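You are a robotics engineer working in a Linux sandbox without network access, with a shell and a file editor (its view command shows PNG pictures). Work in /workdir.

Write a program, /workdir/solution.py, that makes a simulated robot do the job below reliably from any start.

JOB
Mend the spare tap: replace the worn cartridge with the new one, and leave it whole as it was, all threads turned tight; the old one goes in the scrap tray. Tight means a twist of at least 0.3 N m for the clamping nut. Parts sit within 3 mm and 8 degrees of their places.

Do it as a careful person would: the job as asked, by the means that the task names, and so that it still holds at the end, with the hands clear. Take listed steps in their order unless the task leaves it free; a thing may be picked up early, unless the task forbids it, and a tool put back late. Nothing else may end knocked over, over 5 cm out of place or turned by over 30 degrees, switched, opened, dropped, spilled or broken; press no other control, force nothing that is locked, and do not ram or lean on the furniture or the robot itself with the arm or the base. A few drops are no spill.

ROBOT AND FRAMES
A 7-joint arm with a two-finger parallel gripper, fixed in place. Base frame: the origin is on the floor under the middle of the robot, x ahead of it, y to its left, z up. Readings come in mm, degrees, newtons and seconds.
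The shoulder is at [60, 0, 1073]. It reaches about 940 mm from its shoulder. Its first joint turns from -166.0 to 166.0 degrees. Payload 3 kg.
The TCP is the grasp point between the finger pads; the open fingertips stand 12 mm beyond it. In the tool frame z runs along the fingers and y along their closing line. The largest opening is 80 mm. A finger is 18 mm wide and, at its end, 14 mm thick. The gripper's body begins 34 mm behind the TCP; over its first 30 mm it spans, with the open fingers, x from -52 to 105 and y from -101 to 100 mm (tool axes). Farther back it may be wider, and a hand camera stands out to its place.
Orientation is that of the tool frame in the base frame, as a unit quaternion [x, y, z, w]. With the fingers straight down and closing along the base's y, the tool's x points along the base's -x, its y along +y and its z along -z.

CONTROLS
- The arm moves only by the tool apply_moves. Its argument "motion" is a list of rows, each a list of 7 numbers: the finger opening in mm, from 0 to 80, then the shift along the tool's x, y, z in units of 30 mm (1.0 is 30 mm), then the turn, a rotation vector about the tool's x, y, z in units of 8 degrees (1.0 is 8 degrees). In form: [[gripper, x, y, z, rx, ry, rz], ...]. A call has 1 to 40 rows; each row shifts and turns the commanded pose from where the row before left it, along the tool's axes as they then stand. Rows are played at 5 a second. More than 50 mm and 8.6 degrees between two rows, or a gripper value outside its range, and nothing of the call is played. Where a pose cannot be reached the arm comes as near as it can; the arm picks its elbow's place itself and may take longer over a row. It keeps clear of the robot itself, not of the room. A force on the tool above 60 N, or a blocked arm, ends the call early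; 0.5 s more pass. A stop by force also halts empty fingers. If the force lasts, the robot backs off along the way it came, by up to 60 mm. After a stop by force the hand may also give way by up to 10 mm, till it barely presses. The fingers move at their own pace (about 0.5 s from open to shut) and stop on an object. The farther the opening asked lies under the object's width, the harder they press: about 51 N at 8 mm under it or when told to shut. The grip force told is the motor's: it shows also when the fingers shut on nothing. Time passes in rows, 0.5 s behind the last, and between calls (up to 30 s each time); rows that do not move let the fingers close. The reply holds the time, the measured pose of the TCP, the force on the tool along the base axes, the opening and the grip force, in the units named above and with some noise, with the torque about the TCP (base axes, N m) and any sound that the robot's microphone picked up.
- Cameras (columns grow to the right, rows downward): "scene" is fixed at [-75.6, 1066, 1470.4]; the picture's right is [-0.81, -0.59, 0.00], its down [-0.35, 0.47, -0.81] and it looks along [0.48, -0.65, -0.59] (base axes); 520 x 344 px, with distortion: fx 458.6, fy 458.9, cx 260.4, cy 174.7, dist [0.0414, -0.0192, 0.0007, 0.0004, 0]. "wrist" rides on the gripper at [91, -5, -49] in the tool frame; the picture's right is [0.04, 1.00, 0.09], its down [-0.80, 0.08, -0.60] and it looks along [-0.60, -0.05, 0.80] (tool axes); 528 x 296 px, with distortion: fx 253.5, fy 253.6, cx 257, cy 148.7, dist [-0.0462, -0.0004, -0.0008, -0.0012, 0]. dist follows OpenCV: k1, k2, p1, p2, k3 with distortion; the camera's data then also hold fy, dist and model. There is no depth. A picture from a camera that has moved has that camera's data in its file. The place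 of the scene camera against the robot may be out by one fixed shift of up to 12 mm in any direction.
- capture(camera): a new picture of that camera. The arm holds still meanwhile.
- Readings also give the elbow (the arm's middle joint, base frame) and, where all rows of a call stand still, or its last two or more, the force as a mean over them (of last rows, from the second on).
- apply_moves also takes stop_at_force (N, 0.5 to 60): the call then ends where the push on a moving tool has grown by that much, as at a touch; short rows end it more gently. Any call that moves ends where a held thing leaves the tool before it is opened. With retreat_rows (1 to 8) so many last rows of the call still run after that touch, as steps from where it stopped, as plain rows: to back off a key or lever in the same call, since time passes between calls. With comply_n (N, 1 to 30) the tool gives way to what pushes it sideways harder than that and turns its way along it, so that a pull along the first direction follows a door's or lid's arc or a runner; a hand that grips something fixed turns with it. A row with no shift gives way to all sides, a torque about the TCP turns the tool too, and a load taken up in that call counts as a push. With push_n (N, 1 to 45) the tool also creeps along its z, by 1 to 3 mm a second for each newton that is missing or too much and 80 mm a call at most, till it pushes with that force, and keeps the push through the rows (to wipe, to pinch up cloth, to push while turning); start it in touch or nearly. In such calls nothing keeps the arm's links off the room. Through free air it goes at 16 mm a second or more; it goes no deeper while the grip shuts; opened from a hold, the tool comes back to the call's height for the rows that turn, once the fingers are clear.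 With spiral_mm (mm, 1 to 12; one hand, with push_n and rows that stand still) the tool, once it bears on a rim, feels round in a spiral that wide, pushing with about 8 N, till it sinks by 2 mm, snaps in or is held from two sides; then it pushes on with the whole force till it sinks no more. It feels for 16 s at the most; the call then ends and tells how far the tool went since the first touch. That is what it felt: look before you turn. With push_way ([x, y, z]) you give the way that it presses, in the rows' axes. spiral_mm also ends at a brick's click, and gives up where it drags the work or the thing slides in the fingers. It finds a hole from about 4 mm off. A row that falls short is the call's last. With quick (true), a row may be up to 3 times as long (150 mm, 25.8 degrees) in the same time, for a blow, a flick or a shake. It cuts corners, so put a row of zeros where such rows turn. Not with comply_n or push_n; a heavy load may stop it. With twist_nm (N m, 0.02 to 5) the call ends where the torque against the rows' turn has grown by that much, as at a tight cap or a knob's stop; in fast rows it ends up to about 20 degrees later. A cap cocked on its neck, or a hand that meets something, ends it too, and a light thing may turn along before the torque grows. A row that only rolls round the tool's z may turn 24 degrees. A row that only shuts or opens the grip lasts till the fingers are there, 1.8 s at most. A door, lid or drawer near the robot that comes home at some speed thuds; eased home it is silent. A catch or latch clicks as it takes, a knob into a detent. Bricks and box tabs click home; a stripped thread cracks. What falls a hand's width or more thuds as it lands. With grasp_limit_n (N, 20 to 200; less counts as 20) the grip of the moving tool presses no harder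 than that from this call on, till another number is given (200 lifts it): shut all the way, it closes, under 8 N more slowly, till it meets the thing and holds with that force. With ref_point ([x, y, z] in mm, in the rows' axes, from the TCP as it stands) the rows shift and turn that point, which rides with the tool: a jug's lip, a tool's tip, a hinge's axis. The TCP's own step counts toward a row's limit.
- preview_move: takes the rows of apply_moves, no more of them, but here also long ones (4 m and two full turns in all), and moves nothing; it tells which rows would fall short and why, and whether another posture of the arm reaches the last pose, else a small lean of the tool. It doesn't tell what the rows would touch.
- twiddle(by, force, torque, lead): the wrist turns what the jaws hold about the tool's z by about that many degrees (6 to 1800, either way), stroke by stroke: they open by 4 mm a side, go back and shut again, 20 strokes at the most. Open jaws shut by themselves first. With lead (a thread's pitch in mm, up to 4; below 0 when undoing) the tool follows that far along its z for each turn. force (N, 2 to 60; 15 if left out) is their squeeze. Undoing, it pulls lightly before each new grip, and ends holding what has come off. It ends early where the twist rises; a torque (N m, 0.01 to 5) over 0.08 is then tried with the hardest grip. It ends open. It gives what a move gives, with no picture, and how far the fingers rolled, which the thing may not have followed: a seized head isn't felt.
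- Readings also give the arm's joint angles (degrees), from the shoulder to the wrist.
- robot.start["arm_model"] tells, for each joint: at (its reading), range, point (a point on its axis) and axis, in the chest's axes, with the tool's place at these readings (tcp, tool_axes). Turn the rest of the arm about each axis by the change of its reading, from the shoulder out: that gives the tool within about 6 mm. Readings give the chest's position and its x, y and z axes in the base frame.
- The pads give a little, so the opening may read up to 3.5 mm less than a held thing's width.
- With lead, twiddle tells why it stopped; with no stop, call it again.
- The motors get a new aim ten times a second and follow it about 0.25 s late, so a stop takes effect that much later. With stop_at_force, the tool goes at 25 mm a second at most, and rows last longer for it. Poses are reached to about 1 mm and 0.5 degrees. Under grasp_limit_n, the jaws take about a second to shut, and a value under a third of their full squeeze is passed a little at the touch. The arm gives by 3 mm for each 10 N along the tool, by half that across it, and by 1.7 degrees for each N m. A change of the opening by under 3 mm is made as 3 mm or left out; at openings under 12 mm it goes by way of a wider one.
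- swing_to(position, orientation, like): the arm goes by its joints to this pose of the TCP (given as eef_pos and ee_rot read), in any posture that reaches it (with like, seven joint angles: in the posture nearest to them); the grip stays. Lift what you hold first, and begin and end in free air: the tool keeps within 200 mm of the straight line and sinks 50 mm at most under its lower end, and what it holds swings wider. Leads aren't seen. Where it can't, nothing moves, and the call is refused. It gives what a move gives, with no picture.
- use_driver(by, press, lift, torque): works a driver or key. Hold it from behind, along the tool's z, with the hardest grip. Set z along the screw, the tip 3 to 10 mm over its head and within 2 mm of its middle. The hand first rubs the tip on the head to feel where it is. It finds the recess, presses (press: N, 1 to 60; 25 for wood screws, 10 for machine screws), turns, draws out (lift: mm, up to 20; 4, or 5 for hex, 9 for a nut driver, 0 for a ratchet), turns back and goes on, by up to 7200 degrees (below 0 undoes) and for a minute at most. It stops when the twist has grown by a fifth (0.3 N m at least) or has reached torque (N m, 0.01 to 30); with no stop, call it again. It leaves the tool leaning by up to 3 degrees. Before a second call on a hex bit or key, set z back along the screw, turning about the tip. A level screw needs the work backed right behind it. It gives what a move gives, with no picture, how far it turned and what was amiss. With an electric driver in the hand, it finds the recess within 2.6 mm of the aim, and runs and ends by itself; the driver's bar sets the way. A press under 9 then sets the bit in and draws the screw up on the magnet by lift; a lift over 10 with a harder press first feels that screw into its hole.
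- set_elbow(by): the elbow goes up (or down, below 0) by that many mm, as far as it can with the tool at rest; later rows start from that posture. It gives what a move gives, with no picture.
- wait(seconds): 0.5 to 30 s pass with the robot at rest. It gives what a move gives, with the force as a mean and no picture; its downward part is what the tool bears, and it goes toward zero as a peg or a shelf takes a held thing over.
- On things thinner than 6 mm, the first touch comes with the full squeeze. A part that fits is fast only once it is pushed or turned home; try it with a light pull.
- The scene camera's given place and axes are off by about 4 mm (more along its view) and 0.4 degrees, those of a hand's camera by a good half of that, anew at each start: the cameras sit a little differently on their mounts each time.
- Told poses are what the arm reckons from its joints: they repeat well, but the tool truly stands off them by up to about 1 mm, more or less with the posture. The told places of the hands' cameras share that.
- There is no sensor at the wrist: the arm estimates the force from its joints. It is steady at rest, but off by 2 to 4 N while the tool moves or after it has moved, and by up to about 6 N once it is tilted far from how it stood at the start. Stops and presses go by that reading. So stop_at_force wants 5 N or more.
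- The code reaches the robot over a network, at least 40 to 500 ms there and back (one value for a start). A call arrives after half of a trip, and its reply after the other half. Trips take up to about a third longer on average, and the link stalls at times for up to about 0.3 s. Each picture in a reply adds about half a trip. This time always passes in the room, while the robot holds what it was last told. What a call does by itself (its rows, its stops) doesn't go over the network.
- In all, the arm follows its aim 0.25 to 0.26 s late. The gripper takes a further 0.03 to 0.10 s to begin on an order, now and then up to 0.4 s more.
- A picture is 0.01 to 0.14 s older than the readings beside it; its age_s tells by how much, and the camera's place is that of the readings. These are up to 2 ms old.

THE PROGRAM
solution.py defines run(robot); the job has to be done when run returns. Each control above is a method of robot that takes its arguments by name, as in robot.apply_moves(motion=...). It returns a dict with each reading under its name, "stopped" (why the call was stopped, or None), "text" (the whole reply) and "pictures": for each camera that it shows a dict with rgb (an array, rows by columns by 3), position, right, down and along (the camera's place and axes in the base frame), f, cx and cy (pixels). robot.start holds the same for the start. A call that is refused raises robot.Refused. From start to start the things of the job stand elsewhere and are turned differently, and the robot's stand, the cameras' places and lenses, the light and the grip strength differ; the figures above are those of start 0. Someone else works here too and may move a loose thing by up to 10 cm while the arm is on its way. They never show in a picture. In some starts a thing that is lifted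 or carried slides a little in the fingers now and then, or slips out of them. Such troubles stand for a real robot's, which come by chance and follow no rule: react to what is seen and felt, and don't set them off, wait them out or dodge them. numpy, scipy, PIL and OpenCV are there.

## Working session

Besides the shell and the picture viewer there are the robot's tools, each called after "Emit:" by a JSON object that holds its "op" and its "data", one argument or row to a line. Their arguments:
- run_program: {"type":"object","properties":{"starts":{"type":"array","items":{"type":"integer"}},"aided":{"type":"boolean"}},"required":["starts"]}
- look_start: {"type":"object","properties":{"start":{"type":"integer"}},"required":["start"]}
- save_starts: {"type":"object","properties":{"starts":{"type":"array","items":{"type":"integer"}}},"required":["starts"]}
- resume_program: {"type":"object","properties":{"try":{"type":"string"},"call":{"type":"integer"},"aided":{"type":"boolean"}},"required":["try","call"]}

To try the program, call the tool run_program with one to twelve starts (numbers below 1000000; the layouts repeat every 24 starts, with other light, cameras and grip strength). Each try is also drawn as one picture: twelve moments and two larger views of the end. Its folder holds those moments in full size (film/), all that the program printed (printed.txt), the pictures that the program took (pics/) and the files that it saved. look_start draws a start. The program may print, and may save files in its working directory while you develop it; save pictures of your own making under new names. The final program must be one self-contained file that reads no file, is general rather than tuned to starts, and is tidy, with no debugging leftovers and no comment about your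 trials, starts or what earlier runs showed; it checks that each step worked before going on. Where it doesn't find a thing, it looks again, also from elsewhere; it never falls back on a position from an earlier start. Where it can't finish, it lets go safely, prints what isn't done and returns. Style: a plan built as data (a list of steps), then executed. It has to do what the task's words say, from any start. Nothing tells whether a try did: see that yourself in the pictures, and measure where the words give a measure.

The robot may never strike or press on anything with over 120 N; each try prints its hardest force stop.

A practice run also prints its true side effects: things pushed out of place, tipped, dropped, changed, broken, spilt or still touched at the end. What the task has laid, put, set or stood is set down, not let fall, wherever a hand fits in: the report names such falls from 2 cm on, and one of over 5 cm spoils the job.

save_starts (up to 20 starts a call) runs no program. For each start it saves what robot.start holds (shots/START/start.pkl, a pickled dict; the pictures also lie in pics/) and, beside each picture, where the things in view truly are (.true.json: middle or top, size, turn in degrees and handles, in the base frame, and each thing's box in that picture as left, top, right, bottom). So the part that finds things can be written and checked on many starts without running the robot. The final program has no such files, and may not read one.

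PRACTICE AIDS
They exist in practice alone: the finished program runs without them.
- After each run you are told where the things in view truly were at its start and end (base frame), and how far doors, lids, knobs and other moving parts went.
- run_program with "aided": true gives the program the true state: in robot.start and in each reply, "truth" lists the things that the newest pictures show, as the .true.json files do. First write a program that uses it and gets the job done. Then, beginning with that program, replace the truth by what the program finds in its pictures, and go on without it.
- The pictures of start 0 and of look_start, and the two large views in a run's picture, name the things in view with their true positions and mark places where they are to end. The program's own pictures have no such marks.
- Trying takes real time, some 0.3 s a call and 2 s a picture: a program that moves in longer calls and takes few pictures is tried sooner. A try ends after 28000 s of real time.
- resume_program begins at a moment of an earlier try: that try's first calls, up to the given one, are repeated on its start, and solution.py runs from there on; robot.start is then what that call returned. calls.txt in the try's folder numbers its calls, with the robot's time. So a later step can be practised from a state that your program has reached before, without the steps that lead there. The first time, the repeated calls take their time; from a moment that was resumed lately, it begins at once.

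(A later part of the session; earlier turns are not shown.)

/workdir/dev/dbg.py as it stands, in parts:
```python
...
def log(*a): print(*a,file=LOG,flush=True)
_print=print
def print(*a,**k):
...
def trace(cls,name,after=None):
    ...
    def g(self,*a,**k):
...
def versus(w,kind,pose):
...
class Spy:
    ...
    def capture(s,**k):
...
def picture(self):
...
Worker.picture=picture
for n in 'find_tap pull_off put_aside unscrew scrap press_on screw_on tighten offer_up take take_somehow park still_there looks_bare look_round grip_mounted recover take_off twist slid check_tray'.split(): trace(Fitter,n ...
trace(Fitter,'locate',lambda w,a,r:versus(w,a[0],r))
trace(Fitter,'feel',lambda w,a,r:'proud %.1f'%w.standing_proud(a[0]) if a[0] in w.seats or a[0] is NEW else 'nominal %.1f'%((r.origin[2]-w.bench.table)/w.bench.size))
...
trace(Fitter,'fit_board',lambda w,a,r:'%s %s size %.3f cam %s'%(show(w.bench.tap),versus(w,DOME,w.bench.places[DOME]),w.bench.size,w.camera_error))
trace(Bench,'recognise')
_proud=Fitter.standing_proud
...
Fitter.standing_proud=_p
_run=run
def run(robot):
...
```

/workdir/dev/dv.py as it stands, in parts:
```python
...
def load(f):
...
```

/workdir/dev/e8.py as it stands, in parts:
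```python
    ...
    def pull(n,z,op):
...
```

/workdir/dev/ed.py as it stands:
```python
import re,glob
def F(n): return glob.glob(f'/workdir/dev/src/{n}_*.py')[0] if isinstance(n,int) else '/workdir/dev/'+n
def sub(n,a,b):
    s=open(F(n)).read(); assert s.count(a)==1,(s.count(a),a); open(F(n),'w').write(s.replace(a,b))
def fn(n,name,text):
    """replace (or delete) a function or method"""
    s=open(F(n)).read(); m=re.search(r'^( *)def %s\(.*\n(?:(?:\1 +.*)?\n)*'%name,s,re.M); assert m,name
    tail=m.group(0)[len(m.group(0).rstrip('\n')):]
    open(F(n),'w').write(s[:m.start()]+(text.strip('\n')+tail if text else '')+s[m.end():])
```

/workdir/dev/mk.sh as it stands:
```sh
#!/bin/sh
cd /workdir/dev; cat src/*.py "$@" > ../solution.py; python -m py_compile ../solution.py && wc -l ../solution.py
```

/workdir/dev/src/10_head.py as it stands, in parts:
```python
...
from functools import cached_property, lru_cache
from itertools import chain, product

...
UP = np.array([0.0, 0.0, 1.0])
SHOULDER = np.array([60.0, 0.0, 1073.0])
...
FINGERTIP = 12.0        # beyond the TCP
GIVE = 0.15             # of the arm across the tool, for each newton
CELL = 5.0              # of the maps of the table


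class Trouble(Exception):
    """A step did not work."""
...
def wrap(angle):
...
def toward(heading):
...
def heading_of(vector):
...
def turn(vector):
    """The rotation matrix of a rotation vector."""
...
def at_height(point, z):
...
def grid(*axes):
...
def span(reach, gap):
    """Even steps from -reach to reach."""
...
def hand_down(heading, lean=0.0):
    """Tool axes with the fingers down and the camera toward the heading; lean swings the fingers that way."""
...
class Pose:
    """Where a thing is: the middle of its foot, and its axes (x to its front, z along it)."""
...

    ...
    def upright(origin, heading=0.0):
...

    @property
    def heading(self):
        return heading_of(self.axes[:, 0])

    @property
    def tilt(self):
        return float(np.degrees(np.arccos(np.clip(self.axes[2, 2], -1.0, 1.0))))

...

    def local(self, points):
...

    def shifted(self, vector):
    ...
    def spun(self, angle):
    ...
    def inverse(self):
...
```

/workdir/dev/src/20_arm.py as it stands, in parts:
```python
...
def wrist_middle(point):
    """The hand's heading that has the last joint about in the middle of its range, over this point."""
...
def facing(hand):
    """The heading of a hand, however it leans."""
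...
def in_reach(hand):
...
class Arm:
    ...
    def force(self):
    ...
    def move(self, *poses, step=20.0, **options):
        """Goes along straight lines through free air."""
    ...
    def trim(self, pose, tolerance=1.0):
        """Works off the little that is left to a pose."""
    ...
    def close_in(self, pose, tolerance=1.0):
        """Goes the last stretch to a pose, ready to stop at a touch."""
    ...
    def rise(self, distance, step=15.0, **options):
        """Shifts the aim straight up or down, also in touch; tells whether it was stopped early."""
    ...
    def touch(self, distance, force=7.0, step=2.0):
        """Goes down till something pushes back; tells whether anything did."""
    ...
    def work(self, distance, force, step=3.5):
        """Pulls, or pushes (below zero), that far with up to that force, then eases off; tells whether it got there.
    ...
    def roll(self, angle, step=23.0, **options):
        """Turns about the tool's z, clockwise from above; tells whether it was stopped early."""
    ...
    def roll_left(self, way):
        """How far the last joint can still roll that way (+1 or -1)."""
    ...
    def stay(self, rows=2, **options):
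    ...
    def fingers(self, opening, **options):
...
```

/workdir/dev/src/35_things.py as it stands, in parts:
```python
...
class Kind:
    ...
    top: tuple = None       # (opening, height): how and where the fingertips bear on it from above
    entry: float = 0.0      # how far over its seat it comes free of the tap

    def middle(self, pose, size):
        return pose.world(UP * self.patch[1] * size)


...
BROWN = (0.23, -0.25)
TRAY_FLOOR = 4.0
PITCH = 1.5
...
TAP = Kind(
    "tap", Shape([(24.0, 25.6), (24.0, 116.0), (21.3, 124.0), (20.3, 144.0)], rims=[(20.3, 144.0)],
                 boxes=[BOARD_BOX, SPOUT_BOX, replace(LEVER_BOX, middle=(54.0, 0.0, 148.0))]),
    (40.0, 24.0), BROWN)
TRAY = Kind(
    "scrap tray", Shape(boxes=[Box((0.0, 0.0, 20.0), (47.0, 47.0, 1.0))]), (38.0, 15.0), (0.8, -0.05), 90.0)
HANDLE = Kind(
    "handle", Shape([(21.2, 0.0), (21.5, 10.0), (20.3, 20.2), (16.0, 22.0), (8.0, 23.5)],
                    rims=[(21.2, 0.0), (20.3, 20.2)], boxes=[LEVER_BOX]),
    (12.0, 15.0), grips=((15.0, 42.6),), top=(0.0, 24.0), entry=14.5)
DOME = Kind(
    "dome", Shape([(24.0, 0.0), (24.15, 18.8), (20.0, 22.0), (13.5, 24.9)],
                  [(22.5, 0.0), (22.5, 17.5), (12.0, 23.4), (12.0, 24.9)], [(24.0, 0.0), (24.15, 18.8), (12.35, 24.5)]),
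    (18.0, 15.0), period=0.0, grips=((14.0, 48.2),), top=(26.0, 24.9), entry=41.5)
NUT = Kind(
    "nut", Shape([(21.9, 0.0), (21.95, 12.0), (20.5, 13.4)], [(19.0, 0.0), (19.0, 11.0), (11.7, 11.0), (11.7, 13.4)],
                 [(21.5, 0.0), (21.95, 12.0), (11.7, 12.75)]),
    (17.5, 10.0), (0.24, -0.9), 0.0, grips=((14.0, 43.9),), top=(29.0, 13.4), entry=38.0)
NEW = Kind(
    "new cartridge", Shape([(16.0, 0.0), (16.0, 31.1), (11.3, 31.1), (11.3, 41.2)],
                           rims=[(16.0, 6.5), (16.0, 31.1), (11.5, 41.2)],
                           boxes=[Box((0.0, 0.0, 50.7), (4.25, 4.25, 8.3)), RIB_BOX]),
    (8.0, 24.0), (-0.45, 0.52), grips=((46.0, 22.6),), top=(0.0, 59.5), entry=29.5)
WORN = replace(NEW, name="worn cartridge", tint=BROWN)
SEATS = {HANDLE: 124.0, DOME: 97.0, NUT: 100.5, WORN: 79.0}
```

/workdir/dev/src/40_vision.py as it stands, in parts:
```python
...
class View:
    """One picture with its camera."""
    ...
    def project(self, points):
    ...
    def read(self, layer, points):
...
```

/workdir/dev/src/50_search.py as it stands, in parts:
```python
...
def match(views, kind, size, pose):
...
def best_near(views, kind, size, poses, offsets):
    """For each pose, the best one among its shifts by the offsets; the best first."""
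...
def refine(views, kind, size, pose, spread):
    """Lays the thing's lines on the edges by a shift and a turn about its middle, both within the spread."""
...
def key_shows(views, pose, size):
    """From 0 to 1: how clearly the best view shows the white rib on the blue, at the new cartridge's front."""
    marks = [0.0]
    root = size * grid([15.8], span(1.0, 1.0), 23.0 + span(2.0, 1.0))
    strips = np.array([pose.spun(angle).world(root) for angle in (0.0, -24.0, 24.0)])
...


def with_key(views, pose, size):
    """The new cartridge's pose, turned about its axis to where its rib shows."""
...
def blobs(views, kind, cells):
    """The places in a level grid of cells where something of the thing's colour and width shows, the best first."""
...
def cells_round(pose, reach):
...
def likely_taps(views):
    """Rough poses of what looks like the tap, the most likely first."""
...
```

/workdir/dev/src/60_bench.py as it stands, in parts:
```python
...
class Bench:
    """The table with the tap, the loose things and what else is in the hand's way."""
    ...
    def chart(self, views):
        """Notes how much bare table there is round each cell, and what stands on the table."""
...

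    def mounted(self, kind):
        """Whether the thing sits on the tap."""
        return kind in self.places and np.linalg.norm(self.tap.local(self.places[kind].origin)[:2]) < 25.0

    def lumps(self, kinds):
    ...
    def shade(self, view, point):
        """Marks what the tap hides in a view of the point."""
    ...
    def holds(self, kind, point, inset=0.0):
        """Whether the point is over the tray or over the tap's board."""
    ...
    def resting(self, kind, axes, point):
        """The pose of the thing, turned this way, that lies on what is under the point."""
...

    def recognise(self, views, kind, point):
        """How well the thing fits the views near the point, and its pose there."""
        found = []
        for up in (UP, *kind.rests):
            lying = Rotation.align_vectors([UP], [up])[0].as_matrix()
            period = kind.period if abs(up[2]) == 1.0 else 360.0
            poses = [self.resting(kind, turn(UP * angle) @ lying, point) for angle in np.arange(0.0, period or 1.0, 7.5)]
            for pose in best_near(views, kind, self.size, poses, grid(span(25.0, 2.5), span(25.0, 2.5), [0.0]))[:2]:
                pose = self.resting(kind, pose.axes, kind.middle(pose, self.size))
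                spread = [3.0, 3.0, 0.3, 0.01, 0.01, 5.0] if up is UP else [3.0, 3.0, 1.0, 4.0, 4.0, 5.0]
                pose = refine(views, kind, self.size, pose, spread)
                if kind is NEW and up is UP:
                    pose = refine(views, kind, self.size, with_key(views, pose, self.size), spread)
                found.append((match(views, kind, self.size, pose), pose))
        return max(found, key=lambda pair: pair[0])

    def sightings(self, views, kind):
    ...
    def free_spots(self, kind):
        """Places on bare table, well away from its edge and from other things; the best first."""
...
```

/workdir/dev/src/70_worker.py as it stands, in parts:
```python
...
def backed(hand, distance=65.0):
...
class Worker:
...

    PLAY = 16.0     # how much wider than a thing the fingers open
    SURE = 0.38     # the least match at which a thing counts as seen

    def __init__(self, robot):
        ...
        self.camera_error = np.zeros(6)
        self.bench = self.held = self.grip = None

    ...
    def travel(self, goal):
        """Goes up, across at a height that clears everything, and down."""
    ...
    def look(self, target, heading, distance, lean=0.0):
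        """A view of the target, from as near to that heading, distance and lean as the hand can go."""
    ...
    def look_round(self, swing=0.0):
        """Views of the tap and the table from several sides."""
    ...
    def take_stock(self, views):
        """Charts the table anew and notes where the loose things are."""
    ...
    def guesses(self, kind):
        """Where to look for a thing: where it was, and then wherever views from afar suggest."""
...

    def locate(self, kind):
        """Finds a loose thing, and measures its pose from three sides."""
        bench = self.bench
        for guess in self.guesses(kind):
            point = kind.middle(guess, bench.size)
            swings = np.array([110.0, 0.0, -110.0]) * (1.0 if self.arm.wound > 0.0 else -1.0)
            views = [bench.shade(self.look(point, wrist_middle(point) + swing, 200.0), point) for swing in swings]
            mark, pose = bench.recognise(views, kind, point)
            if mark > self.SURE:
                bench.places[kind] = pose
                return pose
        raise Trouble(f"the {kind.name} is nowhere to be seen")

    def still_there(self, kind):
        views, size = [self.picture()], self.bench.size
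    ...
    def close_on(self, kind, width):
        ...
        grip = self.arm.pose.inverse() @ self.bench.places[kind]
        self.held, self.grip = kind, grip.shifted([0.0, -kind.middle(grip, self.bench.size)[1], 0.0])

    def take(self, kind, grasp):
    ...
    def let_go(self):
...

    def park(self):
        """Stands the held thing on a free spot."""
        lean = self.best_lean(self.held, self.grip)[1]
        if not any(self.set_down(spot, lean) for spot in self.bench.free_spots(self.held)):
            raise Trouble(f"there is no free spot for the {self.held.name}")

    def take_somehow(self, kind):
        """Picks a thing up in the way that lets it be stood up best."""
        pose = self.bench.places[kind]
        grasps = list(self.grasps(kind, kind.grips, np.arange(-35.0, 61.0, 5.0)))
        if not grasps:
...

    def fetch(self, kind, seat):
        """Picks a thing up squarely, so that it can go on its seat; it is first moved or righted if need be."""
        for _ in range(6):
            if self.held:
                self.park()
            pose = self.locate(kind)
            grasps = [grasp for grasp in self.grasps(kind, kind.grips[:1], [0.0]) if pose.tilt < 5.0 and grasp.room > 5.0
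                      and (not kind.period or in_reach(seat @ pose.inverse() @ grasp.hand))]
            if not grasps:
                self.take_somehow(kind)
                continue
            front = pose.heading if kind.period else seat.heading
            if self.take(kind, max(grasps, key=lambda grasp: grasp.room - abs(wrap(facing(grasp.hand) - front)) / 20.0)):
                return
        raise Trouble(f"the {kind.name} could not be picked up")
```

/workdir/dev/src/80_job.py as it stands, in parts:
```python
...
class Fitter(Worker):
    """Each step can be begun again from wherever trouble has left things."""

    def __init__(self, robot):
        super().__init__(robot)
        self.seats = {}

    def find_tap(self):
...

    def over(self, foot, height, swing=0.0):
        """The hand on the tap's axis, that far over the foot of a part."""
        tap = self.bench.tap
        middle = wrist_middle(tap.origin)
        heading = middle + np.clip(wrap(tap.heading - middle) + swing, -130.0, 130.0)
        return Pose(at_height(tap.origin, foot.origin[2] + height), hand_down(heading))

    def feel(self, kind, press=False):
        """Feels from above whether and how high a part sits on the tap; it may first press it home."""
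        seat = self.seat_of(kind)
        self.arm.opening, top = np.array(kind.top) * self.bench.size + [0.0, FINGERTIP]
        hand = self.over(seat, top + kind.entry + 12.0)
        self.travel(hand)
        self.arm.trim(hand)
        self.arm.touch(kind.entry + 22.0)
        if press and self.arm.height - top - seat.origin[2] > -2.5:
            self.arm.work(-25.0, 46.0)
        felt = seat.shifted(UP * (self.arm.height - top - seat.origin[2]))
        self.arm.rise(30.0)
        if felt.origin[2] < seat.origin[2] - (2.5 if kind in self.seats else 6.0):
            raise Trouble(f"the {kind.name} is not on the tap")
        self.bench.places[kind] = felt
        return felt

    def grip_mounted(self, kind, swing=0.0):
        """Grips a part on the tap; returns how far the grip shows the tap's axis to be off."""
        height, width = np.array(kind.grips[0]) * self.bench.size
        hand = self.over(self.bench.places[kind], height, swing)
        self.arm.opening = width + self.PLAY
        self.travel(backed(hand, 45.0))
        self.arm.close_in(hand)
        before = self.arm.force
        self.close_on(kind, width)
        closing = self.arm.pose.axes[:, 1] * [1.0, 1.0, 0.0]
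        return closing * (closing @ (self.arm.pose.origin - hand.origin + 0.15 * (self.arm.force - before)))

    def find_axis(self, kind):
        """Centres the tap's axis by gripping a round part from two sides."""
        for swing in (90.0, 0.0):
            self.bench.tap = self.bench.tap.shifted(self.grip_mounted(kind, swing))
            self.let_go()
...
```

```bash
cd /workdir/dev; cp -r src /tmp/src_bak1; python - <<'E'
from ed import *
# things
sub(35,'''    (12.0, 15.0), grips=((15.0, 42.6),), top=(0.0, 24.0), entry=14.5)''','''    (12.0, 15.0), rests=((0.11, 0.0, -0.99), (-0.13, 0.99, -0.08), (-0.13, -0.99, -0.08)),
    grips=((15.0, 42.6),), top=(0.0, 24.0), entry=14.5, snug=10.0)''')
sub(35,'''    (18.0, 15.0), period=0.0, grips=((14.0, 48.2),), top=(26.0, 24.9), entry=41.5)''','''    (18.0, 15.0), period=0.0, rests=(OVERTURNED, ON_ITS_SIDE),
    grips=((14.0, 48.2),), top=(26.0, 24.9), entry=41.5, snug=8.0)''')
sub(35,'''    (17.5, 10.0), (0.24, -0.9), 0.0, grips=((14.0, 43.9),), top=(29.0, 13.4), entry=38.0)''','''    (17.5, 10.0), (0.24, -0.9), 0.0, rests=(OVERTURNED, ON_ITS_SIDE),
    grips=((14.0, 43.9),), top=(29.0, 13.4), entry=38.0, snug=7.0)''')
sub(35,'''    (8.0, 24.0), (-0.45, 0.52), grips=((46.0, 22.6),), top=(0.0, 59.5), entry=29.5)''','''    (8.0, 24.0), (-0.45, 0.52), rests=(ON_ITS_SIDE,),
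    grips=((46.0, 22.6), (24.0, 32.0)), top=(0.0, 59.5), entry=29.5, snug=19.0)''')
sub(35,'''it comes free of the tap
''','''it comes free of the tap
    snug: float = 0.0       # how near to its seat it slides without force, at the least
''')
sub(35,'''TRAY_FLOOR = 4.0''','''OVERTURNED, ON_ITS_SIDE = (0.0, 0.0, -1.0), (1.0, 0.0, 0.0)
TRAY_FLOOR = 4.0''')
sub(35,'SEATS = {HANDLE: 124.0, DOME: 97.0, NUT: 100.5, WORN: 79.0}','SEATS = {HANDLE: 123.9, DOME: 96.6, NUT: 100.3, WORN: 79.2}\n')
sub(50,'grid([15.8], span','grid([16.4], span')
sub(10,'from itertools import chain, product','from itertools import product')
# bench
fn(60,'recognise','''
    def recognise(self, views, kind, point):
        """How well the thing fits the views near the point, and its pose there."""
        found, heading = [], self.places.get(kind, self.tap).heading
        for up in (UP, *kind.rests):
            lying = turn(UP * heading) @ Rotation.align_vectors([UP], [up])[0].as_matrix()
            period = kind.period if abs(up[2]) == 1.0 else 360.0
            spread = [3.0, 3.0, 0.3, 0.01, 0.01, 5.0 if period else 0.01] if up is UP else [3.0, 3.0, 1.0, 3.0, 3.0, 5.0]
            poses = [self.resting(kind, turn(UP * angle) @ lying, point) for angle in np.arange(0.0, period or 1.0, 7.5)]
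            for pose in best_near(views, kind, self.size, poses, grid(span(25.0, 2.5), span(25.0, 2.5), [0.0]))[:2]:
                pose = refine(views, kind, self.size, self.resting(kind, pose.axes, kind.middle(pose, self.size)), spread)
                if kind is NEW and up is UP:
                    pose = refine(views, kind, self.size, with_key(views, pose, self.size), spread)
                found.append((match(views, kind, self.size, pose), pose))
        return max(found, key=lambda pair: pair[0])
''')
sub(60,'''    def mounted(self, kind):
        """Whether the thing sits on the tap."""
        return kind in self.places and np.linalg.norm(self.tap.local(self.places[kind].origin)[:2]) < 25.0
''','''    def off_axis(self, pose):
        return np.linalg.norm(self.tap.local(pose.origin)[:2])

    def mounted(self, kind):
        """Whether the thing sits on the tap."""
        return kind in self.places and self.off_axis(self.places[kind]) < 15.0
''')
# worker
fn(70,'locate','''
    def locate(self, kind):
        """Finds a loose thing and measures its pose from four sides; returns those views."""
        bench = self.bench
        for guess in self.guesses(kind):
            point = kind.middle(guess, bench.size)
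            swings = np.array([132.0, 44.0, -44.0, -132.0]) * (1.0 if self.arm.wound > 0.0 else -1.0)
            views = [bench.shade(self.look(point, wrist_middle(point) + swing, 200.0), point) for swing in swings]
            mark, pose = bench.recognise(views, kind, point)
            if mark > self.SURE:
                bench.places[kind] = pose
                return views
        raise Trouble(f"the {kind.name} is nowhere to be seen")
''')
fn(70,'fetch','''
    def fetch(self, kind, seat):
        """Picks a thing up squarely, so that it can go on its seat; it is first moved or righted if need be."""
        for _ in range(6):
            self.park()
            views, pose = self.locate(kind), self.bench.places[kind]
            ready = pose.tilt < 5.0 and (kind is not NEW or key_shows(views, pose, self.bench.size) > 0.3)
            grasps = [grasp for grasp in self.grasps(kind, kind.grips[:1], [0.0])
                      if ready and grasp.room > 5.0 and in_reach(seat @ pose.inverse() @ grasp.hand)]
            if not grasps:
                self.take_somehow(kind)
            elif self.take(kind, max(grasps, key=lambda g: g.room - abs(wrap(facing(g.hand) - pose.heading)) / 20.0)):
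                return
        raise Trouble(f"the {kind.name} could not be picked up")
''')
fn(70,'park','''
    def park(self):
        """Stands what is held on a free spot."""
        if self.held:
            lean = self.best_lean(self.held, self.grip)[1]
            if not any(self.set_down(spot, lean) for spot in self.bench.free_spots(self.held)):
                raise Trouble(f"there is no free spot for the {self.held.name}")
''')
sub(70,'''self.grasps(kind, kind.grips, np.arange''','''self.grasps(kind, kind.grips if pose.tilt < 15.0 else kind.grips[-1:], np.arange''')
s=open(F(80)).read()
s=s[:s.index('    def over(self')]+'''    def over(self, foot, height, swing=0.0):
        """The hand on the tap's axis, that far over the foot of a part."""
        tap = self.bench.tap
        middle = wrist_middle(tap.origin)
        heading = middle + np.clip(wrap(tap.heading - middle) + swing, -130.0, 130.0)
        return Pose(at_height(tap.origin, foot.origin[2] + height), hand_down(heading))

    def seat_of(self, kind):
        """Where a part belongs, by the heights felt in taking the tap apart; nut and cartridge go by the old one."""
        stem = kind if kind in (HANDLE, DOME) else WORN
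        return self.bench.tap.shifted(UP * (SEATS.get(kind, SEATS[WORN]) * self.bench.size + self.felt.get(stem, 0.0)))

    def standing_proud(self, kind):
        """How far a part on the tap is over its seat."""
        pose = self.arm.pose @ self.grip if kind is self.held else self.bench.places[kind]
        return pose.origin[2] - self.seat_of(kind).origin[2]

    def feel(self, kind, press=0.0):
        """Feels from above how far a part on the tap is over its seat; it may first press on it with some force."""
        seat = self.seat_of(kind)
        self.arm.opening, top = np.array(kind.top) * self.bench.size + [0.0, FINGERTIP]
        hand = self.over(seat, top + kind.entry + 12.0)
        self.travel(hand)
        self.arm.trim(hand)
        self.arm.touch(kind.entry + 22.0)
        if press and self.arm.height - top - seat.origin[2] > -2.5:
            self.arm.work(-25.0, press)
        proud = self.arm.height - top - seat.origin[2]
        self.arm.rise(30.0)
        if proud < (-2.0 if kind is NUT and kind in self.felt else -5.0):
            del self.bench.places[kind]
            raise Trouble(f"the {kind.name} is not on the tap")
        self.bench.places[kind] = seat.shifted(UP * proud)
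        return proud

    def grip_mounted(self, kind, swing=0.0):
        """Grips a part on the tap; returns how far the grip shows the tap's axis to be off."""
        height, width = np.array(kind.grips[0]) * self.bench.size
        hand = self.over(self.bench.places[kind], height, swing)
        self.arm.opening = width + self.PLAY
        self.travel(backed(hand, 45.0))
        self.arm.close_in(hand)
        before = self.arm.force
        self.close_on(kind, width)
        closing = self.arm.pose.axes[:, 1] * [1.0, 1.0, 0.0]
        return closing * (closing @ (self.arm.pose.origin - hand.origin + GIVE * (self.arm.force - before)))

    def find_axis(self, kind):
        """Centres the tap's axis by gripping a round part from two sides."""
        for swing in (90.0, 0.0):
            self.bench.tap = self.bench.tap.shifted(self.grip_mounted(kind, swing))
            self.let_go()

    def regrip_nut(self, way):
        """Opens, rolls back as far as the wrist goes and grips the nut again."""
        height, width = np.array(NUT.grips[0]) * self.bench.size
        self.held = None
        self.arm.fingers(width + self.PLAY)
        self.arm.roll(self.arm.roll_left(-way))
        self.arm.trim(replace(self.over(self.bench.places[NUT], height), axes=hand_down(facing(self.arm.pose))))
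        self.close_on(NUT, width)

    def turn_nut(self, way, step, **options):
        """One stroke; tells whether the twist ended it."""
        before = self.arm.wound
        stopped = self.arm.roll(self.arm.roll_left(way), step, **options)
        sunk = min(PITCH * (before - self.arm.wound) / 360.0, self.standing_proud(NUT) + 0.5)
        self.bench.places[NUT] = self.bench.places[NUT].shifted(-UP * sunk)
        return stopped

    def unscrew_nut(self):
        """Turns the nut till it follows a light pull."""
        for _ in range(12):
            self.turn_nut(-1, 16.0)
            if self.arm.work(3.0, 9.0, 4.5):
                return
            self.regrip_nut(-1)
        raise Trouble("the nut does not come off")

    def pull_off(self, kind):
        """Gets a part off the tap and into the fingers."""
        self.felt.setdefault(kind, self.feel(kind))
        self.grip_mounted(kind, {HANDLE: 180.0, NUT: -90.0}.get(kind, 0.0))
        if kind is NUT:
            self.unscrew_nut()
        clear = self.arm.pose.shifted(UP * (kind.entry + 18.0))
        if not self.arm.work(16.0, 50.0):
            raise Trouble(f"the {kind.name} is stuck")
        self.arm.move(clear, step=6.0)
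        if not self.still_held():
            raise Trouble(f"the fingers slid off the {kind.name}")

    def take_off(self, kind):
        """Takes a part off the tap and leaves it at a known place on the table."""
        if self.bench.mounted(kind) and not self.held:
            self.pull_off(kind)
        if self.held:
            self.park()
        else:
            self.locate(kind)

    def in_tray(self, kind):
        """Finds the tray; tells whether the part lies in it."""
        bench, views = self.bench, self.locate(TRAY)
        spots = [] if self.held or bench.mounted(kind) else blobs(views, kind, cells_round(bench.places[TRAY], 70.0))
        return any(bench.holds(TRAY, spot, 10.0) for spot in spots)

    def scrap(self, kind):
        """Takes a part off the tap and sets it down in the scrap tray."""
        for _ in range(4):
            if self.in_tray(kind):
                return
            if self.bench.mounted(kind) and not self.held:
                self.pull_off(kind)
            elif not self.held:
                self.locate(kind)
                self.take_somehow(kind)
            if self.held and not self.set_down(self.bench.places[TRAY].origin, self.best_lean(kind, self.grip)[1]):
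                self.park()
        raise Trouble(f"the {kind.name} is not in the tray")

    def offer_up(self, kind):
        """Fetches a part, from the tap too if it sits there amiss, and lowers it on the tap as far as it slides."""
        if self.bench.mounted(kind) and not self.held:
            self.pull_off(kind)
        seat = self.seat_of(kind)
        self.fetch(kind, seat)
        hand = (seat @ self.grip.inverse()).shifted(UP * (kind.entry * self.bench.size + 5.0))
        self.travel(hand.shifted(UP * 20.0))
        self.arm.close_in(hand, 0.5)
        self.arm.touch(kind.entry + 12.0)
        if self.standing_proud(kind) > kind.snug:
            self.arm.stay(push_n=10.0, spiral_mm=3.0)
            self.arm.stay(6, push_n=2.0)
        if self.standing_proud(kind) > kind.snug:
            self.arm.rise(kind.entry + 10.0, 5.0)
            raise Trouble(f"the {kind.name} does not go on")

    def press_on(self, kind):
        self.offer_up(kind)
        self.arm.work(-20.0, 12.0)
        self.let_go()
        if all(self.feel(kind, press) > self.HOME for press in (46.0, 50.0)):
            raise Trouble(f"the {kind.name} is not home")

    def nip_up(self, idle):
        """Turns the nut on by small steps till it bears the twist aimed at; returns the twist that it bore."""
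        self.regrip_nut(1)
        twists = [0.0] * 3
        while len(twists) < 30 and sorted(twists)[-3] < self.AIMED_TWIST:
            self.arm.roll(1.5 if twists[-1] < self.AIMED_TWIST else 0.5)
            twists.append(self.arm.twist - idle)
        self.arm.fingers(self.arm.width + self.PLAY)
        return sorted(twists)[-3]

    def screw_on(self, kind):
        self.offer_up(kind)
        self.bench.places[kind] = self.arm.pose @ self.grip
        idle, twist = [], 0.0
        while twist < self.TIGHT and len(idle) < 10:
            self.regrip_nut(1)
            self.arm.rise(-2.5)
            stiff = self.turn_nut(1, 12.0, twist_nm=0.4)
            self.arm.fingers(self.arm.width + self.PLAY)
            idle.append(self.arm.twist)
            if stiff or len(idle) > 6:
                twist = self.nip_up(np.mean(idle))
        self.let_go()
        if twist < self.TIGHT or self.feel(kind) > self.HOME:
            raise Trouble("the nut is not tight on its seat")
        print(f"the nut bore a twist of {twist:.2f} N m")

    def stand_clear(self):
        if self.bench:
            self.travel(self.over(self.bench.tap, 290.0))

    def recover(self):
        """Gets the hand free after trouble, and notes where a part may be that has left the fingers."""
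        kind = self.held
        self.arm.stay(3)
        pose = self.arm.pose @ self.grip if kind else None
        if kind and not self.still_held():
            self.let_go()
            self.bench.places[kind] = (self.seat_of(kind) if self.bench.off_axis(pose) < 60.0
                                       else self.bench.resting(kind, turn(UP * pose.heading), pose.origin))
        elif kind and self.bench.off_axis(pose) < 15.0 and self.standing_proud(kind) < kind.snug:
            self.let_go()
        else:
            self.arm.rise(40.0, 8.0)


# ---------------------------------------------------------------- the plan

ATTEMPTS = 4
PLAN = [
    ("find the tap and the loose things", Fitter.find_tap),
    ("pull the handle off and put it aside", Fitter.take_off, HANDLE),
    ("find the tap's axis", Fitter.find_axis, DOME),
    ("pull the dome off and put it aside", Fitter.take_off, DOME),
    ("unscrew the nut and put it aside", Fitter.take_off, NUT),
    ("put the worn cartridge in the scrap tray", Fitter.scrap, WORN),
    ("press the new cartridge in", Fitter.press_on, NEW),
    ("screw the nut tight", Fitter.screw_on, NUT),
    ("press the dome on", Fitter.press_on, DOME),
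    ("press the handle on", Fitter.press_on, HANDLE),
    ("take the hand away", Fitter.stand_clear),
]
RETREAT = [
    ("get the hand free", Fitter.recover),
    ("set down what is held", Fitter.park),
    ("take the hand away", Fitter.stand_clear),
]


def carry_out(fitter, title, action, *arguments):
    """Does one step, beginning it again after trouble; tells whether it got done."""
    for attempt in range(ATTEMPTS):
        try:
            if attempt:
                fitter.recover()
            action(fitter, *arguments)
            return True
        except Trouble as trouble:
            print(f"{title}: {trouble}")
    return False


def run(robot):
    fitter = Fitter(robot)
    for number, step in enumerate(PLAN):
        if not carry_out(fitter, *step):
            for last_step in RETREAT:
                carry_out(fitter, *last_step)
            print("not done:", "; ".join(title for title, *_ in PLAN[number:]))
            return
    print("the tap is mended")
'''
open(F(80),'w').write(s)
sub(80,'self.seats = {}','self.felt = {}')
sub(80,'''left things."""
''','''left things."""

    HOME = 1.2          # how far over its seat a part still counts as home
    TIGHT = 0.36        # N m: the least twist read on the nut that counts as tight
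    AIMED_TWIST = 0.6   # N m
''')
fn(80,'find_tap','''
    def tap_guesses(self):
        """Where the tap may be, as the scene camera sees it; failing that, as the hand's camera does from above."""
        yield from likely_taps([View(self.robot.capture(camera="scene")["pictures"]["scene"])])
        for heading in (60.0, 15.0, 105.0, -30.0, -75.0):
            start, high = heading_of(self.arm.pose.origin - SHOULDER), SHOULDER + UP * 70.0
            self.arm.move(replace(self.arm.pose, origin=at_height(self.arm.pose.origin, high[2])),
                          *(Pose(high + 420.0 * toward(way), hand_down(way + 180.0))
                            for way in np.linspace(start, heading, 5)))
            yield from likely_taps([self.picture()])

    def find_tap(self):
        """Finds the tap, the table's height, the wrist camera's true place and the loose things."""
        for guess in self.tap_guesses():
            self.bench, self.camera_error = Bench(guess, 1.0), np.zeros(6)
            views = self.look_round()
            poses = [guess.spun(angle) for angle in span(8.0, 2.0)]
            tap = best_near(views[2:5], TAP, 1.0, poses, grid(span(36.0, 4.0), span(36.0, 4.0), span(24.0, 4.0)))[0]
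            self.fit_board(views, tap, 5.0)
            if match(views, TAP, self.bench.size, self.bench.tap) > self.SURE:
                break
        else:
            self.bench = None
            raise Trouble("the tap is nowhere to be seen")
        self.bench.chart([self.bench.shade(view, self.bench.tap.origin) for view in views])
        self.take_stock(views)
        self.fit_board(views, self.bench.tap.shifted(UP * (self.feel_table() - self.bench.table)), 0.02)
        self.take_stock(views)
'''.replace("        self.bench.chart([self.bench.shade(view, self.bench.tap.origin) for view in views])\n",""))
sub(70,'''        self.held, self.grip = kind, grip.shifted([0.0, -kind.middle(grip, self.bench.size)[1], 0.0])
''','''        self.held, self.held_width = kind, self.arm.width
        self.grip = grip.shifted([0.0, -kind.middle(grip, self.bench.size)[1], 0.0])

    def still_held(self):
        return self.arm.width > self.held_width - 10.0
''')
sub(70,'self.bench = self.held = self.grip = None','self.bench = self.held = self.held_width = self.grip = None')
sub(20,'''    @property
    def wound''','''    @property
    def twist(self):
        """With how many N m the hand turns what it holds clockwise, seen from above."""
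        return self.reply["torque"][2]

    @property
    def wound''')
# debug hooks
s=open('dbg.py').read()
s=s.replace("'find_tap pull_off put_aside unscrew scrap press_on screw_on tighten offer_up take take_somehow park still_there looks_bare look_round grip_mounted recover take_off twist slid check_tray'","'pull_off nip_up offer_up take take_somehow set_down still_there looks_bare look_round grip_mounted recover in_tray feel'")
s=s.replace("trace(Fitter,'locate',lambda w,a,r:versus(w,a[0],r))","trace(Fitter,'locate',lambda w,a,r:versus(w,a[0],w.bench.places[a[0]])+(' key %.2f'%key_shows(r,w.bench.places[NEW],w.bench.size) if a[0] is NEW else ''))")
import re
s=re.sub(r"trace\(Fitter,'feel',lambda.*\n","",s)
s=s[:s.index('_run=run')]+'''
KINDS={k.name:k for k in (TAP,TRAY,HANDLE,DOME,NUT,NEW,WORN)}
import io
class Saver(pickle.Pickler):
    def persistent_id(s,o):
        if isinstance(o,Kind): return ('K',o.name)
        if isinstance(o,Pose): return ('P',o.origin.tolist(),o.axes.tolist())
class Loader(pickle.Unpickler):
    def persistent_load(s,i): return KINDS[i[1]] if i[0]=='K' else Pose(np.array(i[1]),np.array(i[2]))
RESUME=None; LAST=99
_carry=carry_out
def carry_out(f,title,*a):
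    global RESUME
    number=next((i for i,s in enumerate(PLAN) if s[0]==title),50)
    if RESUME:
        d=Loader(io.BytesIO(RESUME)).load()
        if number<d['number']: return True
        RESUME=None; f.__dict__.update(d['f']); f.bench=Bench.__new__(Bench); f.bench.__dict__.update(d['b']); f.arm.opening=d['o']; N[0]=d['n']
    if LAST<number<50: return True
    log('==== STEP',number,title,'call',N[0])
    if f.bench: Saver(open('step%d.state'%number,'wb')).dump(dict(number=number,n=N[0],o=f.arm.opening,b=f.bench.__dict__,f={k:v for k,v in f.__dict__.items() if k not in('robot','arm','bench')}))
    return _carry(f,title,*a)
_run=run
def run(robot):
    try: _run(Spy(robot))
    except Exception: log(traceback.format_exc()); _print(traceback.format_exc()[-150:])
    log('CPU',time.process_time())
'''
open('dbg.py','w').write(s)
E
./mk.sh dbg.py; cat > k5.py <<'E'
from dv import *
for r in ('018_start5','018_start10'):
    V=views(r,'locate'); o,h,size=V[0].d['tap']; b=Bench(Pose.upright(o,h),size)
    for i in range(0,len(V),3):
        W=V[i:i+3]; b.places={k:Pose(*W[0].d['places'][k.name]) for k in (TRAY,HANDLE,DOME,NUT,NEW,WORN)}
        k0=min(b.places,key=lambda k:sum(np.linalg.norm(v.project(k.middle(b.places[k],size))-[257,118]) for v in W)); pt=k0.middle(b.places[k0],size)
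        out=[]
        for k in dict.fromkeys((k0,HANDLE,DOME)):
            t=time.time(); m,p=b.recognise(W,k,pt); out.append('%s %.2f t%.0f (%.0fs)'%(k.name,m,p.tilt,time.time()-t))
        print(r,i,out)
E
python k5.py
```

```text
1410 ../solution.py
018_start5 0 ['scrap tray 0.71 t0 (0s)', 'handle 0.19 t94 (3s)', 'dome 0.20 t0 (1s)']
018_start5 3 ['new cartridge 0.69 t0 (2s)', 'handle 0.24 t0 (3s)', 'dome 0.38 t0 (1s)']
018_start5 6 ['new cartridge 0.68 t0 (2s)', 'handle 0.30 t100 (3s)', 'dome 0.30 t0 (1s)']
018_start5 9 ['nut 0.79 t0 (1s)', 'handle 0.32 t0 (3s)', 'dome 0.47 t177 (1s)']
018_start5 12 ['dome 0.65 t0 (1s)', 'handle 0.21 t0 (3s)']
018_start5 15 ['handle 0.18 t96 (3s)', 'dome 0.09 t0 (1s)']
018_start5 18 ['handle 0.59 t0 (3s)', 'dome 0.31 t0 (1s)']
018_start10 0 ['scrap tray 0.69 t0 (0s)', 'handle 0.20 t0 (3s)', 'dome 0.21 t178 (1s)']
018_start10 3 ['new cartridge 0.57 t0 (2s)', 'handle 0.31 t177 (3s)', 'dome 0.18 t89 (1s)']
018_start10 6 ['new cartridge 0.65 t0 (2s)', 'handle 0.18 t175 (3s)', 'dome 0.26 t178 (1s)']
018_start10 9 ['nut 0.79 t0 (1s)', 'handle 0.31 t0 (3s)', 'dome 0.38 t0 (1s)']
018_start10 12 ['dome 0.64 t0 (0s)', 'handle 0.20 t0 (3s)']
018_start10 15 ['handle 0.54 t0 (3s)', 'dome 0.25 t0 (1s)']
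```

```bash
cd /workdir/dev; python - <<'E'
from ed import *
sub(60,'''                found.append((match(views, kind, self.size, pose), pose))
        return max(found, key=lambda pair: pair[0])
''','''                found.append((0.0 if self.is_another(views, kind, pose) else match(views, kind, self.size, pose), pose))
        return max(found, key=lambda pair: pair[0])

    def is_another(self, views, kind, pose):
        """Whether what was taken for the thing is another part, known to be there."""
        return any(np.linalg.norm((place.origin - kind.middle(pose, self.size))[:2]) < 25.0
                   and match(views, other, self.size, place) > SURE
                   for other, place in self.places.items() if other is not kind and TRAY not in (kind, other))
''')
sub(70,'''    SURE = 0.38     # the least match at which a thing counts as seen
''','')
sub(70,'self.SURE','SURE'); sub(80,'self.SURE','SURE')
sub(10,'''of the maps of the table
''','''of the maps of the table
SURE = 0.38             # the least match at which a thing counts as seen
''')
E
./mk.sh dbg.py
```

```text
1416 ../solution.py
```

Emit:
{"op": "run_program", "data": {
  "starts": [6,11,17,1,3,4],
  "aided": true
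}}

```text
start 6: the program ran to its end; ended at 415 s after 206 calls; force stops 0; side effects: tp new is still touched; picture: runs/021_start6/film.png
truly, at the start (base frame, mm): new cartridge middle [409.0, 406.0, 766.0], turned 54.0 degrees; dome cover middle [490.0, 446.0, 846.0], turned -90.0 degrees; mixer handle middle [455.0, 447.0, 880.0], turned -90.0 degrees; scrap tray top [366.0, 239.0, 739.0], turned -18.0 degrees; scrap tray middle [366.0, 239.0, 746.0], turned -18.0 degrees
truly, at the end (base frame, mm): new cartridge middle [489.0, 445.0, 1009.0], turned 32.0 degrees; clamping nut middle [423.0, 623.0, 742.0], turned -167.0 degrees; dome cover middle [330.0, 369.0, 748.0], turned -46.0 degrees; mixer handle middle [367.0, 516.0, 754.0], turned 168.0 degrees; worn cartridge middle [364.0, 237.0, 770.0], turned -90.0 degrees; scrap tray top [366.0, 239.0, 739.0], turned -18.0 degrees; spare tap leaflet middle [730.0, 404.0, 868.0], turned -92.0 degrees; scrap tray middle [366.0, 239.0, 746.0], turned -18.0 degrees; dish soap bar middle [573.0, 155.0, 747.0], turned -58.0 degrees
truly, parts that move: green mailer left inner wall turns from 90 (shut) to 0 (open) degrees: 0 at the start, 0 to 0 on the way, 0 at the end; green mailer left wall top turns from 90 (shut) to 0 (open) degrees: 0 at the start, 0 to 0 on the way, 0 at the end; green mailer left back ear turns from 90 (shut) to 0 (open) degrees: 0 at the start, 0 to 0 on the way, 0 at the end; green mailer left outer wall turns from 90 (shut) to 0 (open) degrees: 0 at the start, 0 to 0 on the way, 0 at the end; green mailer left lid wing turns from 90 (shut) to 0 (open) degrees: 0 at the start, 0 to 0 on the way, 0 at the end; green mailer left front ear turns from 90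 (shut) to 0 (open) degrees: -0 at the start, -0 to -0 on the way, -0 at the end; green mailer tuck flap turns from 90 (shut) to 0 (open) degrees: -0 at the start, -0 to -0 on the way, -0 at the end; green mailer back wall turns from 90 (shut) to 0 (open) degrees: -0 at the start, -0 to -0 on the way, -0 at the end
pull the handle off and put it aside: it slipped out of the fingers
press the new cartridge in: the arm did not get where it was sent (it fell short)
press the new cartridge in: the arm did not get where it was sent (it fell short)
press the new cartridge in: the arm did not get where it was sent (it fell short)
press the new cartridge in: the arm did not get where it was sent (it fell short)
set down what is held: the arm did not get where it was sent (it fell short)
set down what is held: the arm did not get where it was sent (it fell short)
set down what is held: the arm did not get where it was sent (it fell short)
set down what is held: the arm did not get where it was sent (it fell short)
not done: press the new cartridge in; screw the nut tight; press the dome on; press the handle on; take the hand away

start 11: the program ran to its end; ended at 885 s after 361 calls; force stops 0; side effects: none; picture: runs/021_start11/film.png
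truly, at the start (base frame, mm): new cartridge middle [658.0, -118.0, 769.0], turned -79.0 degrees; dome cover middle [734.0, -47.0, 845.0], turned -135.0 degrees; mixer handle middle [709.0, -23.0, 877.0], turned -135.0 degrees; scrap tray top [595.0, 25.0, 741.0], turned -47.0 degrees; scrap tray middle [595.0, 25.0, 748.0], turned -47.0 degrees
truly, at the end (base frame, mm): new cartridge middle [658.0, -118.0, 769.0], turned -79.0 degrees; clamping nut middle [798.0, 138.0, 744.0], turned -26.0 degrees; dome cover middle [577.0, -129.0, 750.0], turned -120.0 degrees; mixer handle middle [736.0, 76.0, 755.0], turned 74.0 degrees; worn cartridge middle [594.0, 26.0, 771.0], turned -135.0 degrees; scrap tray top [595.0, 25.0, 741.0], turned -47.0 degrees; spare tap leaflet middle [845.0, -200.0, 870.0], turned -139.0 degrees; scrap tray middle [595.0, 25.0, 748.0], turned -47.0 degrees
truly, parts that move: green mailer left inner wall turns from 90 (shut) to 0 (open) degrees: 0 at the start, 0 to 0 on the way, 0 at the end; green mailer left wall top turns from 90 (shut) to 0 (open) degrees: 0 at the start, 0 to 0 on the way, 0 at the end; green mailer left outer wall turns from 90 (shut) to 0 (open) degrees: 0 at the start, 0 to 0 on the way, 0 at the end; green mailer left front ear turns from 90 (shut) to 0 (open) degrees: -0 at the start, -0 to -0 on the way, -0 at the end; green mailer left back ear turns from 90 (shut) to 0 (open) degrees: 0 at the start, 0 to 0 on the way, 0 at the end; green mailer left lid wing turns from 90 (shut) to 0 (open) degrees: 0 at the start, 0 to 0 on the way, 0 at the end; green mailer back wall turns from 90 (shut) to 0 (open) degrees: -0 at the start, -0 to -0 on the way, -0 at the end; green mailer front wall turns from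 90 (shut) to 0 (open) degrees: 0 at the start, 0 to 0 on the way, 0 at the end
looking for the new cartridge
looking for the new cartridge
press the new cartridge in: the new cartridge is nowhere to be seen
looking for the new cartridge
looking for the new cartridge
press the new cartridge in: the new cartridge is nowhere to be seen
looking for the new cartridge
looking for the new cartridge
press the new cartridge in: the new cartridge is nowhere to be seen
looking for the new cartridge
looking for the new cartridge
press the new cartridge in: the new cartridge is nowhere to be seen
not done: press the new cartridge in; screw the nut tight; press the dome on; press the handle on; take the hand away

start 17: the program ran to its end; ended at 1011 s after 432 calls; force stops 0; side effects: tp old was dropped, not set down; picture: runs/021_start17/film.png
truly, at the start (base frame, mm): new cartridge middle [577.0, 178.0, 771.0], turned 55.0 degrees; dome cover middle [551.0, 274.0, 852.0], turned -99.0 degrees; mixer handle middle [515.0, 279.0, 885.0], turned -99.0 degrees; scrap tray top [380.0, 205.0, 744.0], turned -19.0 degrees; scrap tray middle [380.0, 205.0, 751.0], turned -19.0 degrees; spare tap leaflet middle [756.0, 185.0, 873.0], turned -97.0 degrees
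truly, at the end (base frame, mm): new cartridge middle [577.0, 178.0, 771.0], turned 55.0 degrees; clamping nut middle [487.0, 121.0, 747.0], turned 135.0 degrees; dome cover middle [470.0, 403.0, 753.0], turned -84.0 degrees; mixer handle middle [406.0, 348.0, 758.0], turned -144.0 degrees; worn cartridge middle [325.0, 228.0, 769.0], turned -117.0 degrees; scrap tray top [377.0, 206.0, 744.0], turned -19.0 degrees; spare tap leaflet middle [756.0, 185.0, 873.0], turned -97.0 degrees; scrap tray middle [377.0, 206.0, 751.0], turned -19.0 degrees; dish soap bar middle [558.0, 8.0, 751.0], turned -44.0 degrees
truly, parts that move: green mailer left inner wall turns from 90 (shut) to 0 (open) degrees: 0 at the start, 0 to 0 on the way, 0 at the end; green mailer left wall top turns from 90 (shut) to 0 (open) degrees: 0 at the start, 0 to 0 on the way, 0 at the end; green mailer left outer wall turns from 90 (shut) to 0 (open) degrees: 0 at the start, 0 to 0 on the way, 0 at the end; green mailer left back ear turns from 90 (shut) to 0 (open) degrees: 0 at the start, 0 to 0 on the way, 0 at the end; green mailer left lid wing turns from 90 (shut) to 0 (open) degrees: 0 at the start, 0 to 0 on the way, 0 at the end; green mailer left front ear turns from 90 (shut) to 0 (open) degrees: -0 at the start, -0 to -0 on the way, -0 at the end; green mailer front wall turns from 90 (shut) to 0 (open) degrees: 0 at the start, 0 to 0 on the way, 0 at the end; green mailer back wall turns from 90 (shut) to 0 (open) degrees: -0 at the start, -0 to -0 on the way, -0 at the end
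put the worn cartridge in the scrap tray: the arm did not get where it was sent (it fell short)
looking for the worn cartridge
put the worn cartridge in the scrap tray: it slipped out of the fingers
put the worn cartridge in the scrap tray: the worn cartridge is not in the tray
put the worn cartridge in the scrap tray: it slipped out of the fingers
not done: put the worn cartridge in the scrap tray; press the new cartridge in; screw the nut tight; press the dome on; press the handle on; take the hand away

start 1: the program ran to its end; ended at 963 s after 429 calls; force stops 0; side effects: none; picture: runs/021_start1/film.png
truly, at the start (base frame, mm): new cartridge middle [277.0, 573.0, 763.0], turned -103.0 degrees; dome cover middle [433.0, 630.0, 843.0], turned -77.0 degrees; mixer handle middle [398.0, 623.0, 876.0], turned -77.0 degrees; scrap tray top [446.0, 450.0, 737.0], turned -23.0 degrees; scrap tray middle [446.0, 450.0, 744.0], turned -23.0 degrees; green mailer left inner wall middle [380.0, 291.0, 735.0], turned to 0.0 degrees (shut 90.0, open 0.0)
truly, at the end (base frame, mm): dome cover middle [433.0, 630.0, 843.0], turned -76.0 degrees; mixer handle middle [399.0, 620.0, 876.0], turned -73.0 degrees; worn cartridge middle [444.0, 450.0, 767.0], turned -78.0 degrees; scrap tray top [446.0, 450.0, 737.0], turned -23.0 degrees; spare tap leaflet middle [643.0, 637.0, 866.0], turned -66.0 degrees; scrap tray middle [446.0, 450.0, 744.0], turned -23.0 degrees; dish soap bar middle [588.0, 364.0, 769.0], turned -64.0 degrees; green mailer left inner wall middle [380.0, 291.0, 735.0], turned to 0.0 degrees (shut 90.0, open 0.0)
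truly, parts that move: green mailer left inner wall turns from 90 (shut) to 0 (open) degrees: 0 at the start, 0 to 0 on the way, 0 at the end; green mailer left wall top turns from 90 (shut) to 0 (open) degrees: 0 at the start, 0 to 0 on the way, 0 at the end; green mailer left outer wall turns from 90 (shut) to 0 (open) degrees: 0 at the start, 0 to 0 on the way, 0 at the end; green mailer left front ear turns from 90 (shut) to 0 (open) degrees: -0 at the start, -0 to -0 on the way, -0 at the end; green mailer left back ear turns from 90 (shut) to 0 (open) degrees: 0 at the start, 0 to 0 on the way, 0 at the end; green mailer left lid wing turns from 90 (shut) to 0 (open) degrees: 0 at the start, 0 to 0 on the way, 0 at the end; green mailer front wall turns from 90 (shut) to 0 (open) degrees: 0 at the start, 0 to 0 on the way, 0 at the end; green mailer back wall turns from 90 (shut) to 0 (open) degrees: -0 at the start, -0 to -0 on the way, -0 at the end
put the worn cartridge in the scrap tray: the fingers slid off the worn cartridge
screw the nut tight: the nut does not go on
the nut bore a twist of 0.80 N m
press the handle on: it slipped out of the fingers
the tap is mended

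start 3: the program ran to its end; ended at 879 s after 369 calls; force stops 0; side effects: none; picture: runs/021_start3/film.png
truly, at the start (base frame, mm): new cartridge middle [116.0, 499.0, 770.0], turned 103.0 degrees; dome cover middle [216.0, 667.0, 850.0], turned -60.0 degrees; mixer handle middle [186.0, 649.0, 883.0], turned -60.0 degrees; scrap tray top [207.0, 420.0, 744.0], turned 100.0 degrees
truly, at the end (base frame, mm): dome cover middle [216.0, 667.0, 850.0], turned -60.0 degrees; mixer handle middle [185.0, 650.0, 883.0], turned -61.0 degrees; worn cartridge middle [207.0, 420.0, 774.0], turned -60.0 degrees; scrap tray top [207.0, 420.0, 744.0], turned 100.0 degrees; spare tap leaflet middle [378.0, 722.0, 873.0], turned -61.0 degrees; scrap tray middle [207.0, 420.0, 750.0], turned 100.0 degrees; dish soap bar middle [439.0, 454.0, 751.0], turned 35.0 degrees
truly, parts that move: green mailer left front ear turns from 90 (shut) to 0 (open) degrees: -0 at the start, -0 to -0 on the way, -0 at the end; green mailer left inner wall turns from 90 (shut) to 0 (open) degrees: 0 at the start, 0 to 0 on the way, 0 at the end; green mailer left wall top turns from 90 (shut) to 0 (open) degrees: 0 at the start, 0 to 0 on the way, 0 at the end; green mailer left outer wall turns from 90 (shut) to 0 (open) degrees: 0 at the start, 0 to 0 on the way, 0 at the end; green mailer front wall turns from 90 (shut) to 0 (open) degrees: 0 at the start, 0 to 0 on the way, 0 at the end; green mailer left back ear turns from 90 (shut) to 0 (open) degrees: 0 at the start, 0 to 0 on the way, 0 at the end; green mailer back wall turns from 90 (shut) to 0 (open) degrees: -0 at the start, -0 to -0 on the way, -0 at the end; green mailer left lid wing turns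 from 90 (shut) to 0 (open) degrees: 0 at the start, 0 to 0 on the way, 0 at the end
the nut bore a twist of 0.61 N m
the tap is mended

start 4: the program ran to its end; ended at 709 s after 356 calls; force stops 0; side effects: none; picture: runs/021_start4/film.png
truly, at the start (base frame, mm): new cartridge middle [339.0, 416.0, 764.0], turned -33.0 degrees; dome cover middle [498.0, 493.0, 843.0], turned -91.0 degrees; mixer handle middle [464.0, 494.0, 875.0], turned -91.0 degrees; scrap tray top [416.0, 296.0, 738.0], turned -34.0 degrees; green mailer left front ear middle [330.0, 80.0, 736.0], turned to -0.0 degrees (shut 90.0, open 0.0); green mailer left inner wall middle [439.0, 129.0, 736.0], turned to 0.0 degrees (shut 90.0, open 0.0); green mailer left wall top middle [429.0, 96.0, 736.0], turned to 0.0 degrees (shut 90.0, open 0.0); green mailer left outer wall middle [420.0, 63.0, 736.0], turned to 0.0 degrees (shut 90.0, open 0.0); scrap tray middle [416.0, 296.0, 745.0], turned -34.0 degrees; green mailer left back ear middle [506.0, 30.0, 736.0], turned to 0.0 degrees (shut 90.0, open 0.0); green mailer front wall middle [294.0, -42.0, 736.0], turned to 0.0 degrees (shut 90.0, open 0.0); green mailer middle [383.0, -67.0, 736.0], turned -106.0 degrees
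truly, at the end (base frame, mm): dome cover middle [498.0, 493.0, 843.0], turned -99.0 degrees; mixer handle middle [464.0, 493.0, 875.0], turned -90.0 degrees; worn cartridge middle [417.0, 295.0, 768.0], turned -100.0 degrees; scrap tray top [416.0, 296.0, 738.0], turned -34.0 degrees; spare tap leaflet middle [749.0, 474.0, 867.0], turned -81.0 degrees; scrap tray middle [416.0, 296.0, 745.0], turned -34.0 degrees
truly, parts that move: green mailer left front ear turns from 90 (shut) to 0 (open) degrees: -0 at the start, -0 to -0 on the way, -0 at the end; green mailer left inner wall turns from 90 (shut) to 0 (open) degrees: 0 at the start, 0 to 0 on the way, 0 at the end; green mailer left wall top turns from 90 (shut) to 0 (open) degrees: 0 at the start, 0 to 0 on the way, 0 at the end; green mailer left outer wall turns from 90 (shut) to 0 (open) degrees: 0 at the start, 0 to 0 on the way, 0 at the end; green mailer left back ear turns from 90 (shut) to 0 (open) degrees: 0 at the start, 0 to 0 on the way, 0 at the end; green mailer front wall turns from 90 (shut) to 0 (open) degrees: 0 at the start, 0 to 0 on the way, 0 at the end; green mailer left lid wing turns from 90 (shut) to 0 (open) degrees: 0 at the start, 0 to 0 on the way, 0 at the end; green mailer back wall turns from 90 (shut) to 0 (open) degrees: -0 at the start, -0 to -0 on the way, -0 at the end
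pull the dome off and put it aside: it slipped out of the fingers
the nut bore a twist of 0.61 N m
the tap is mended
```

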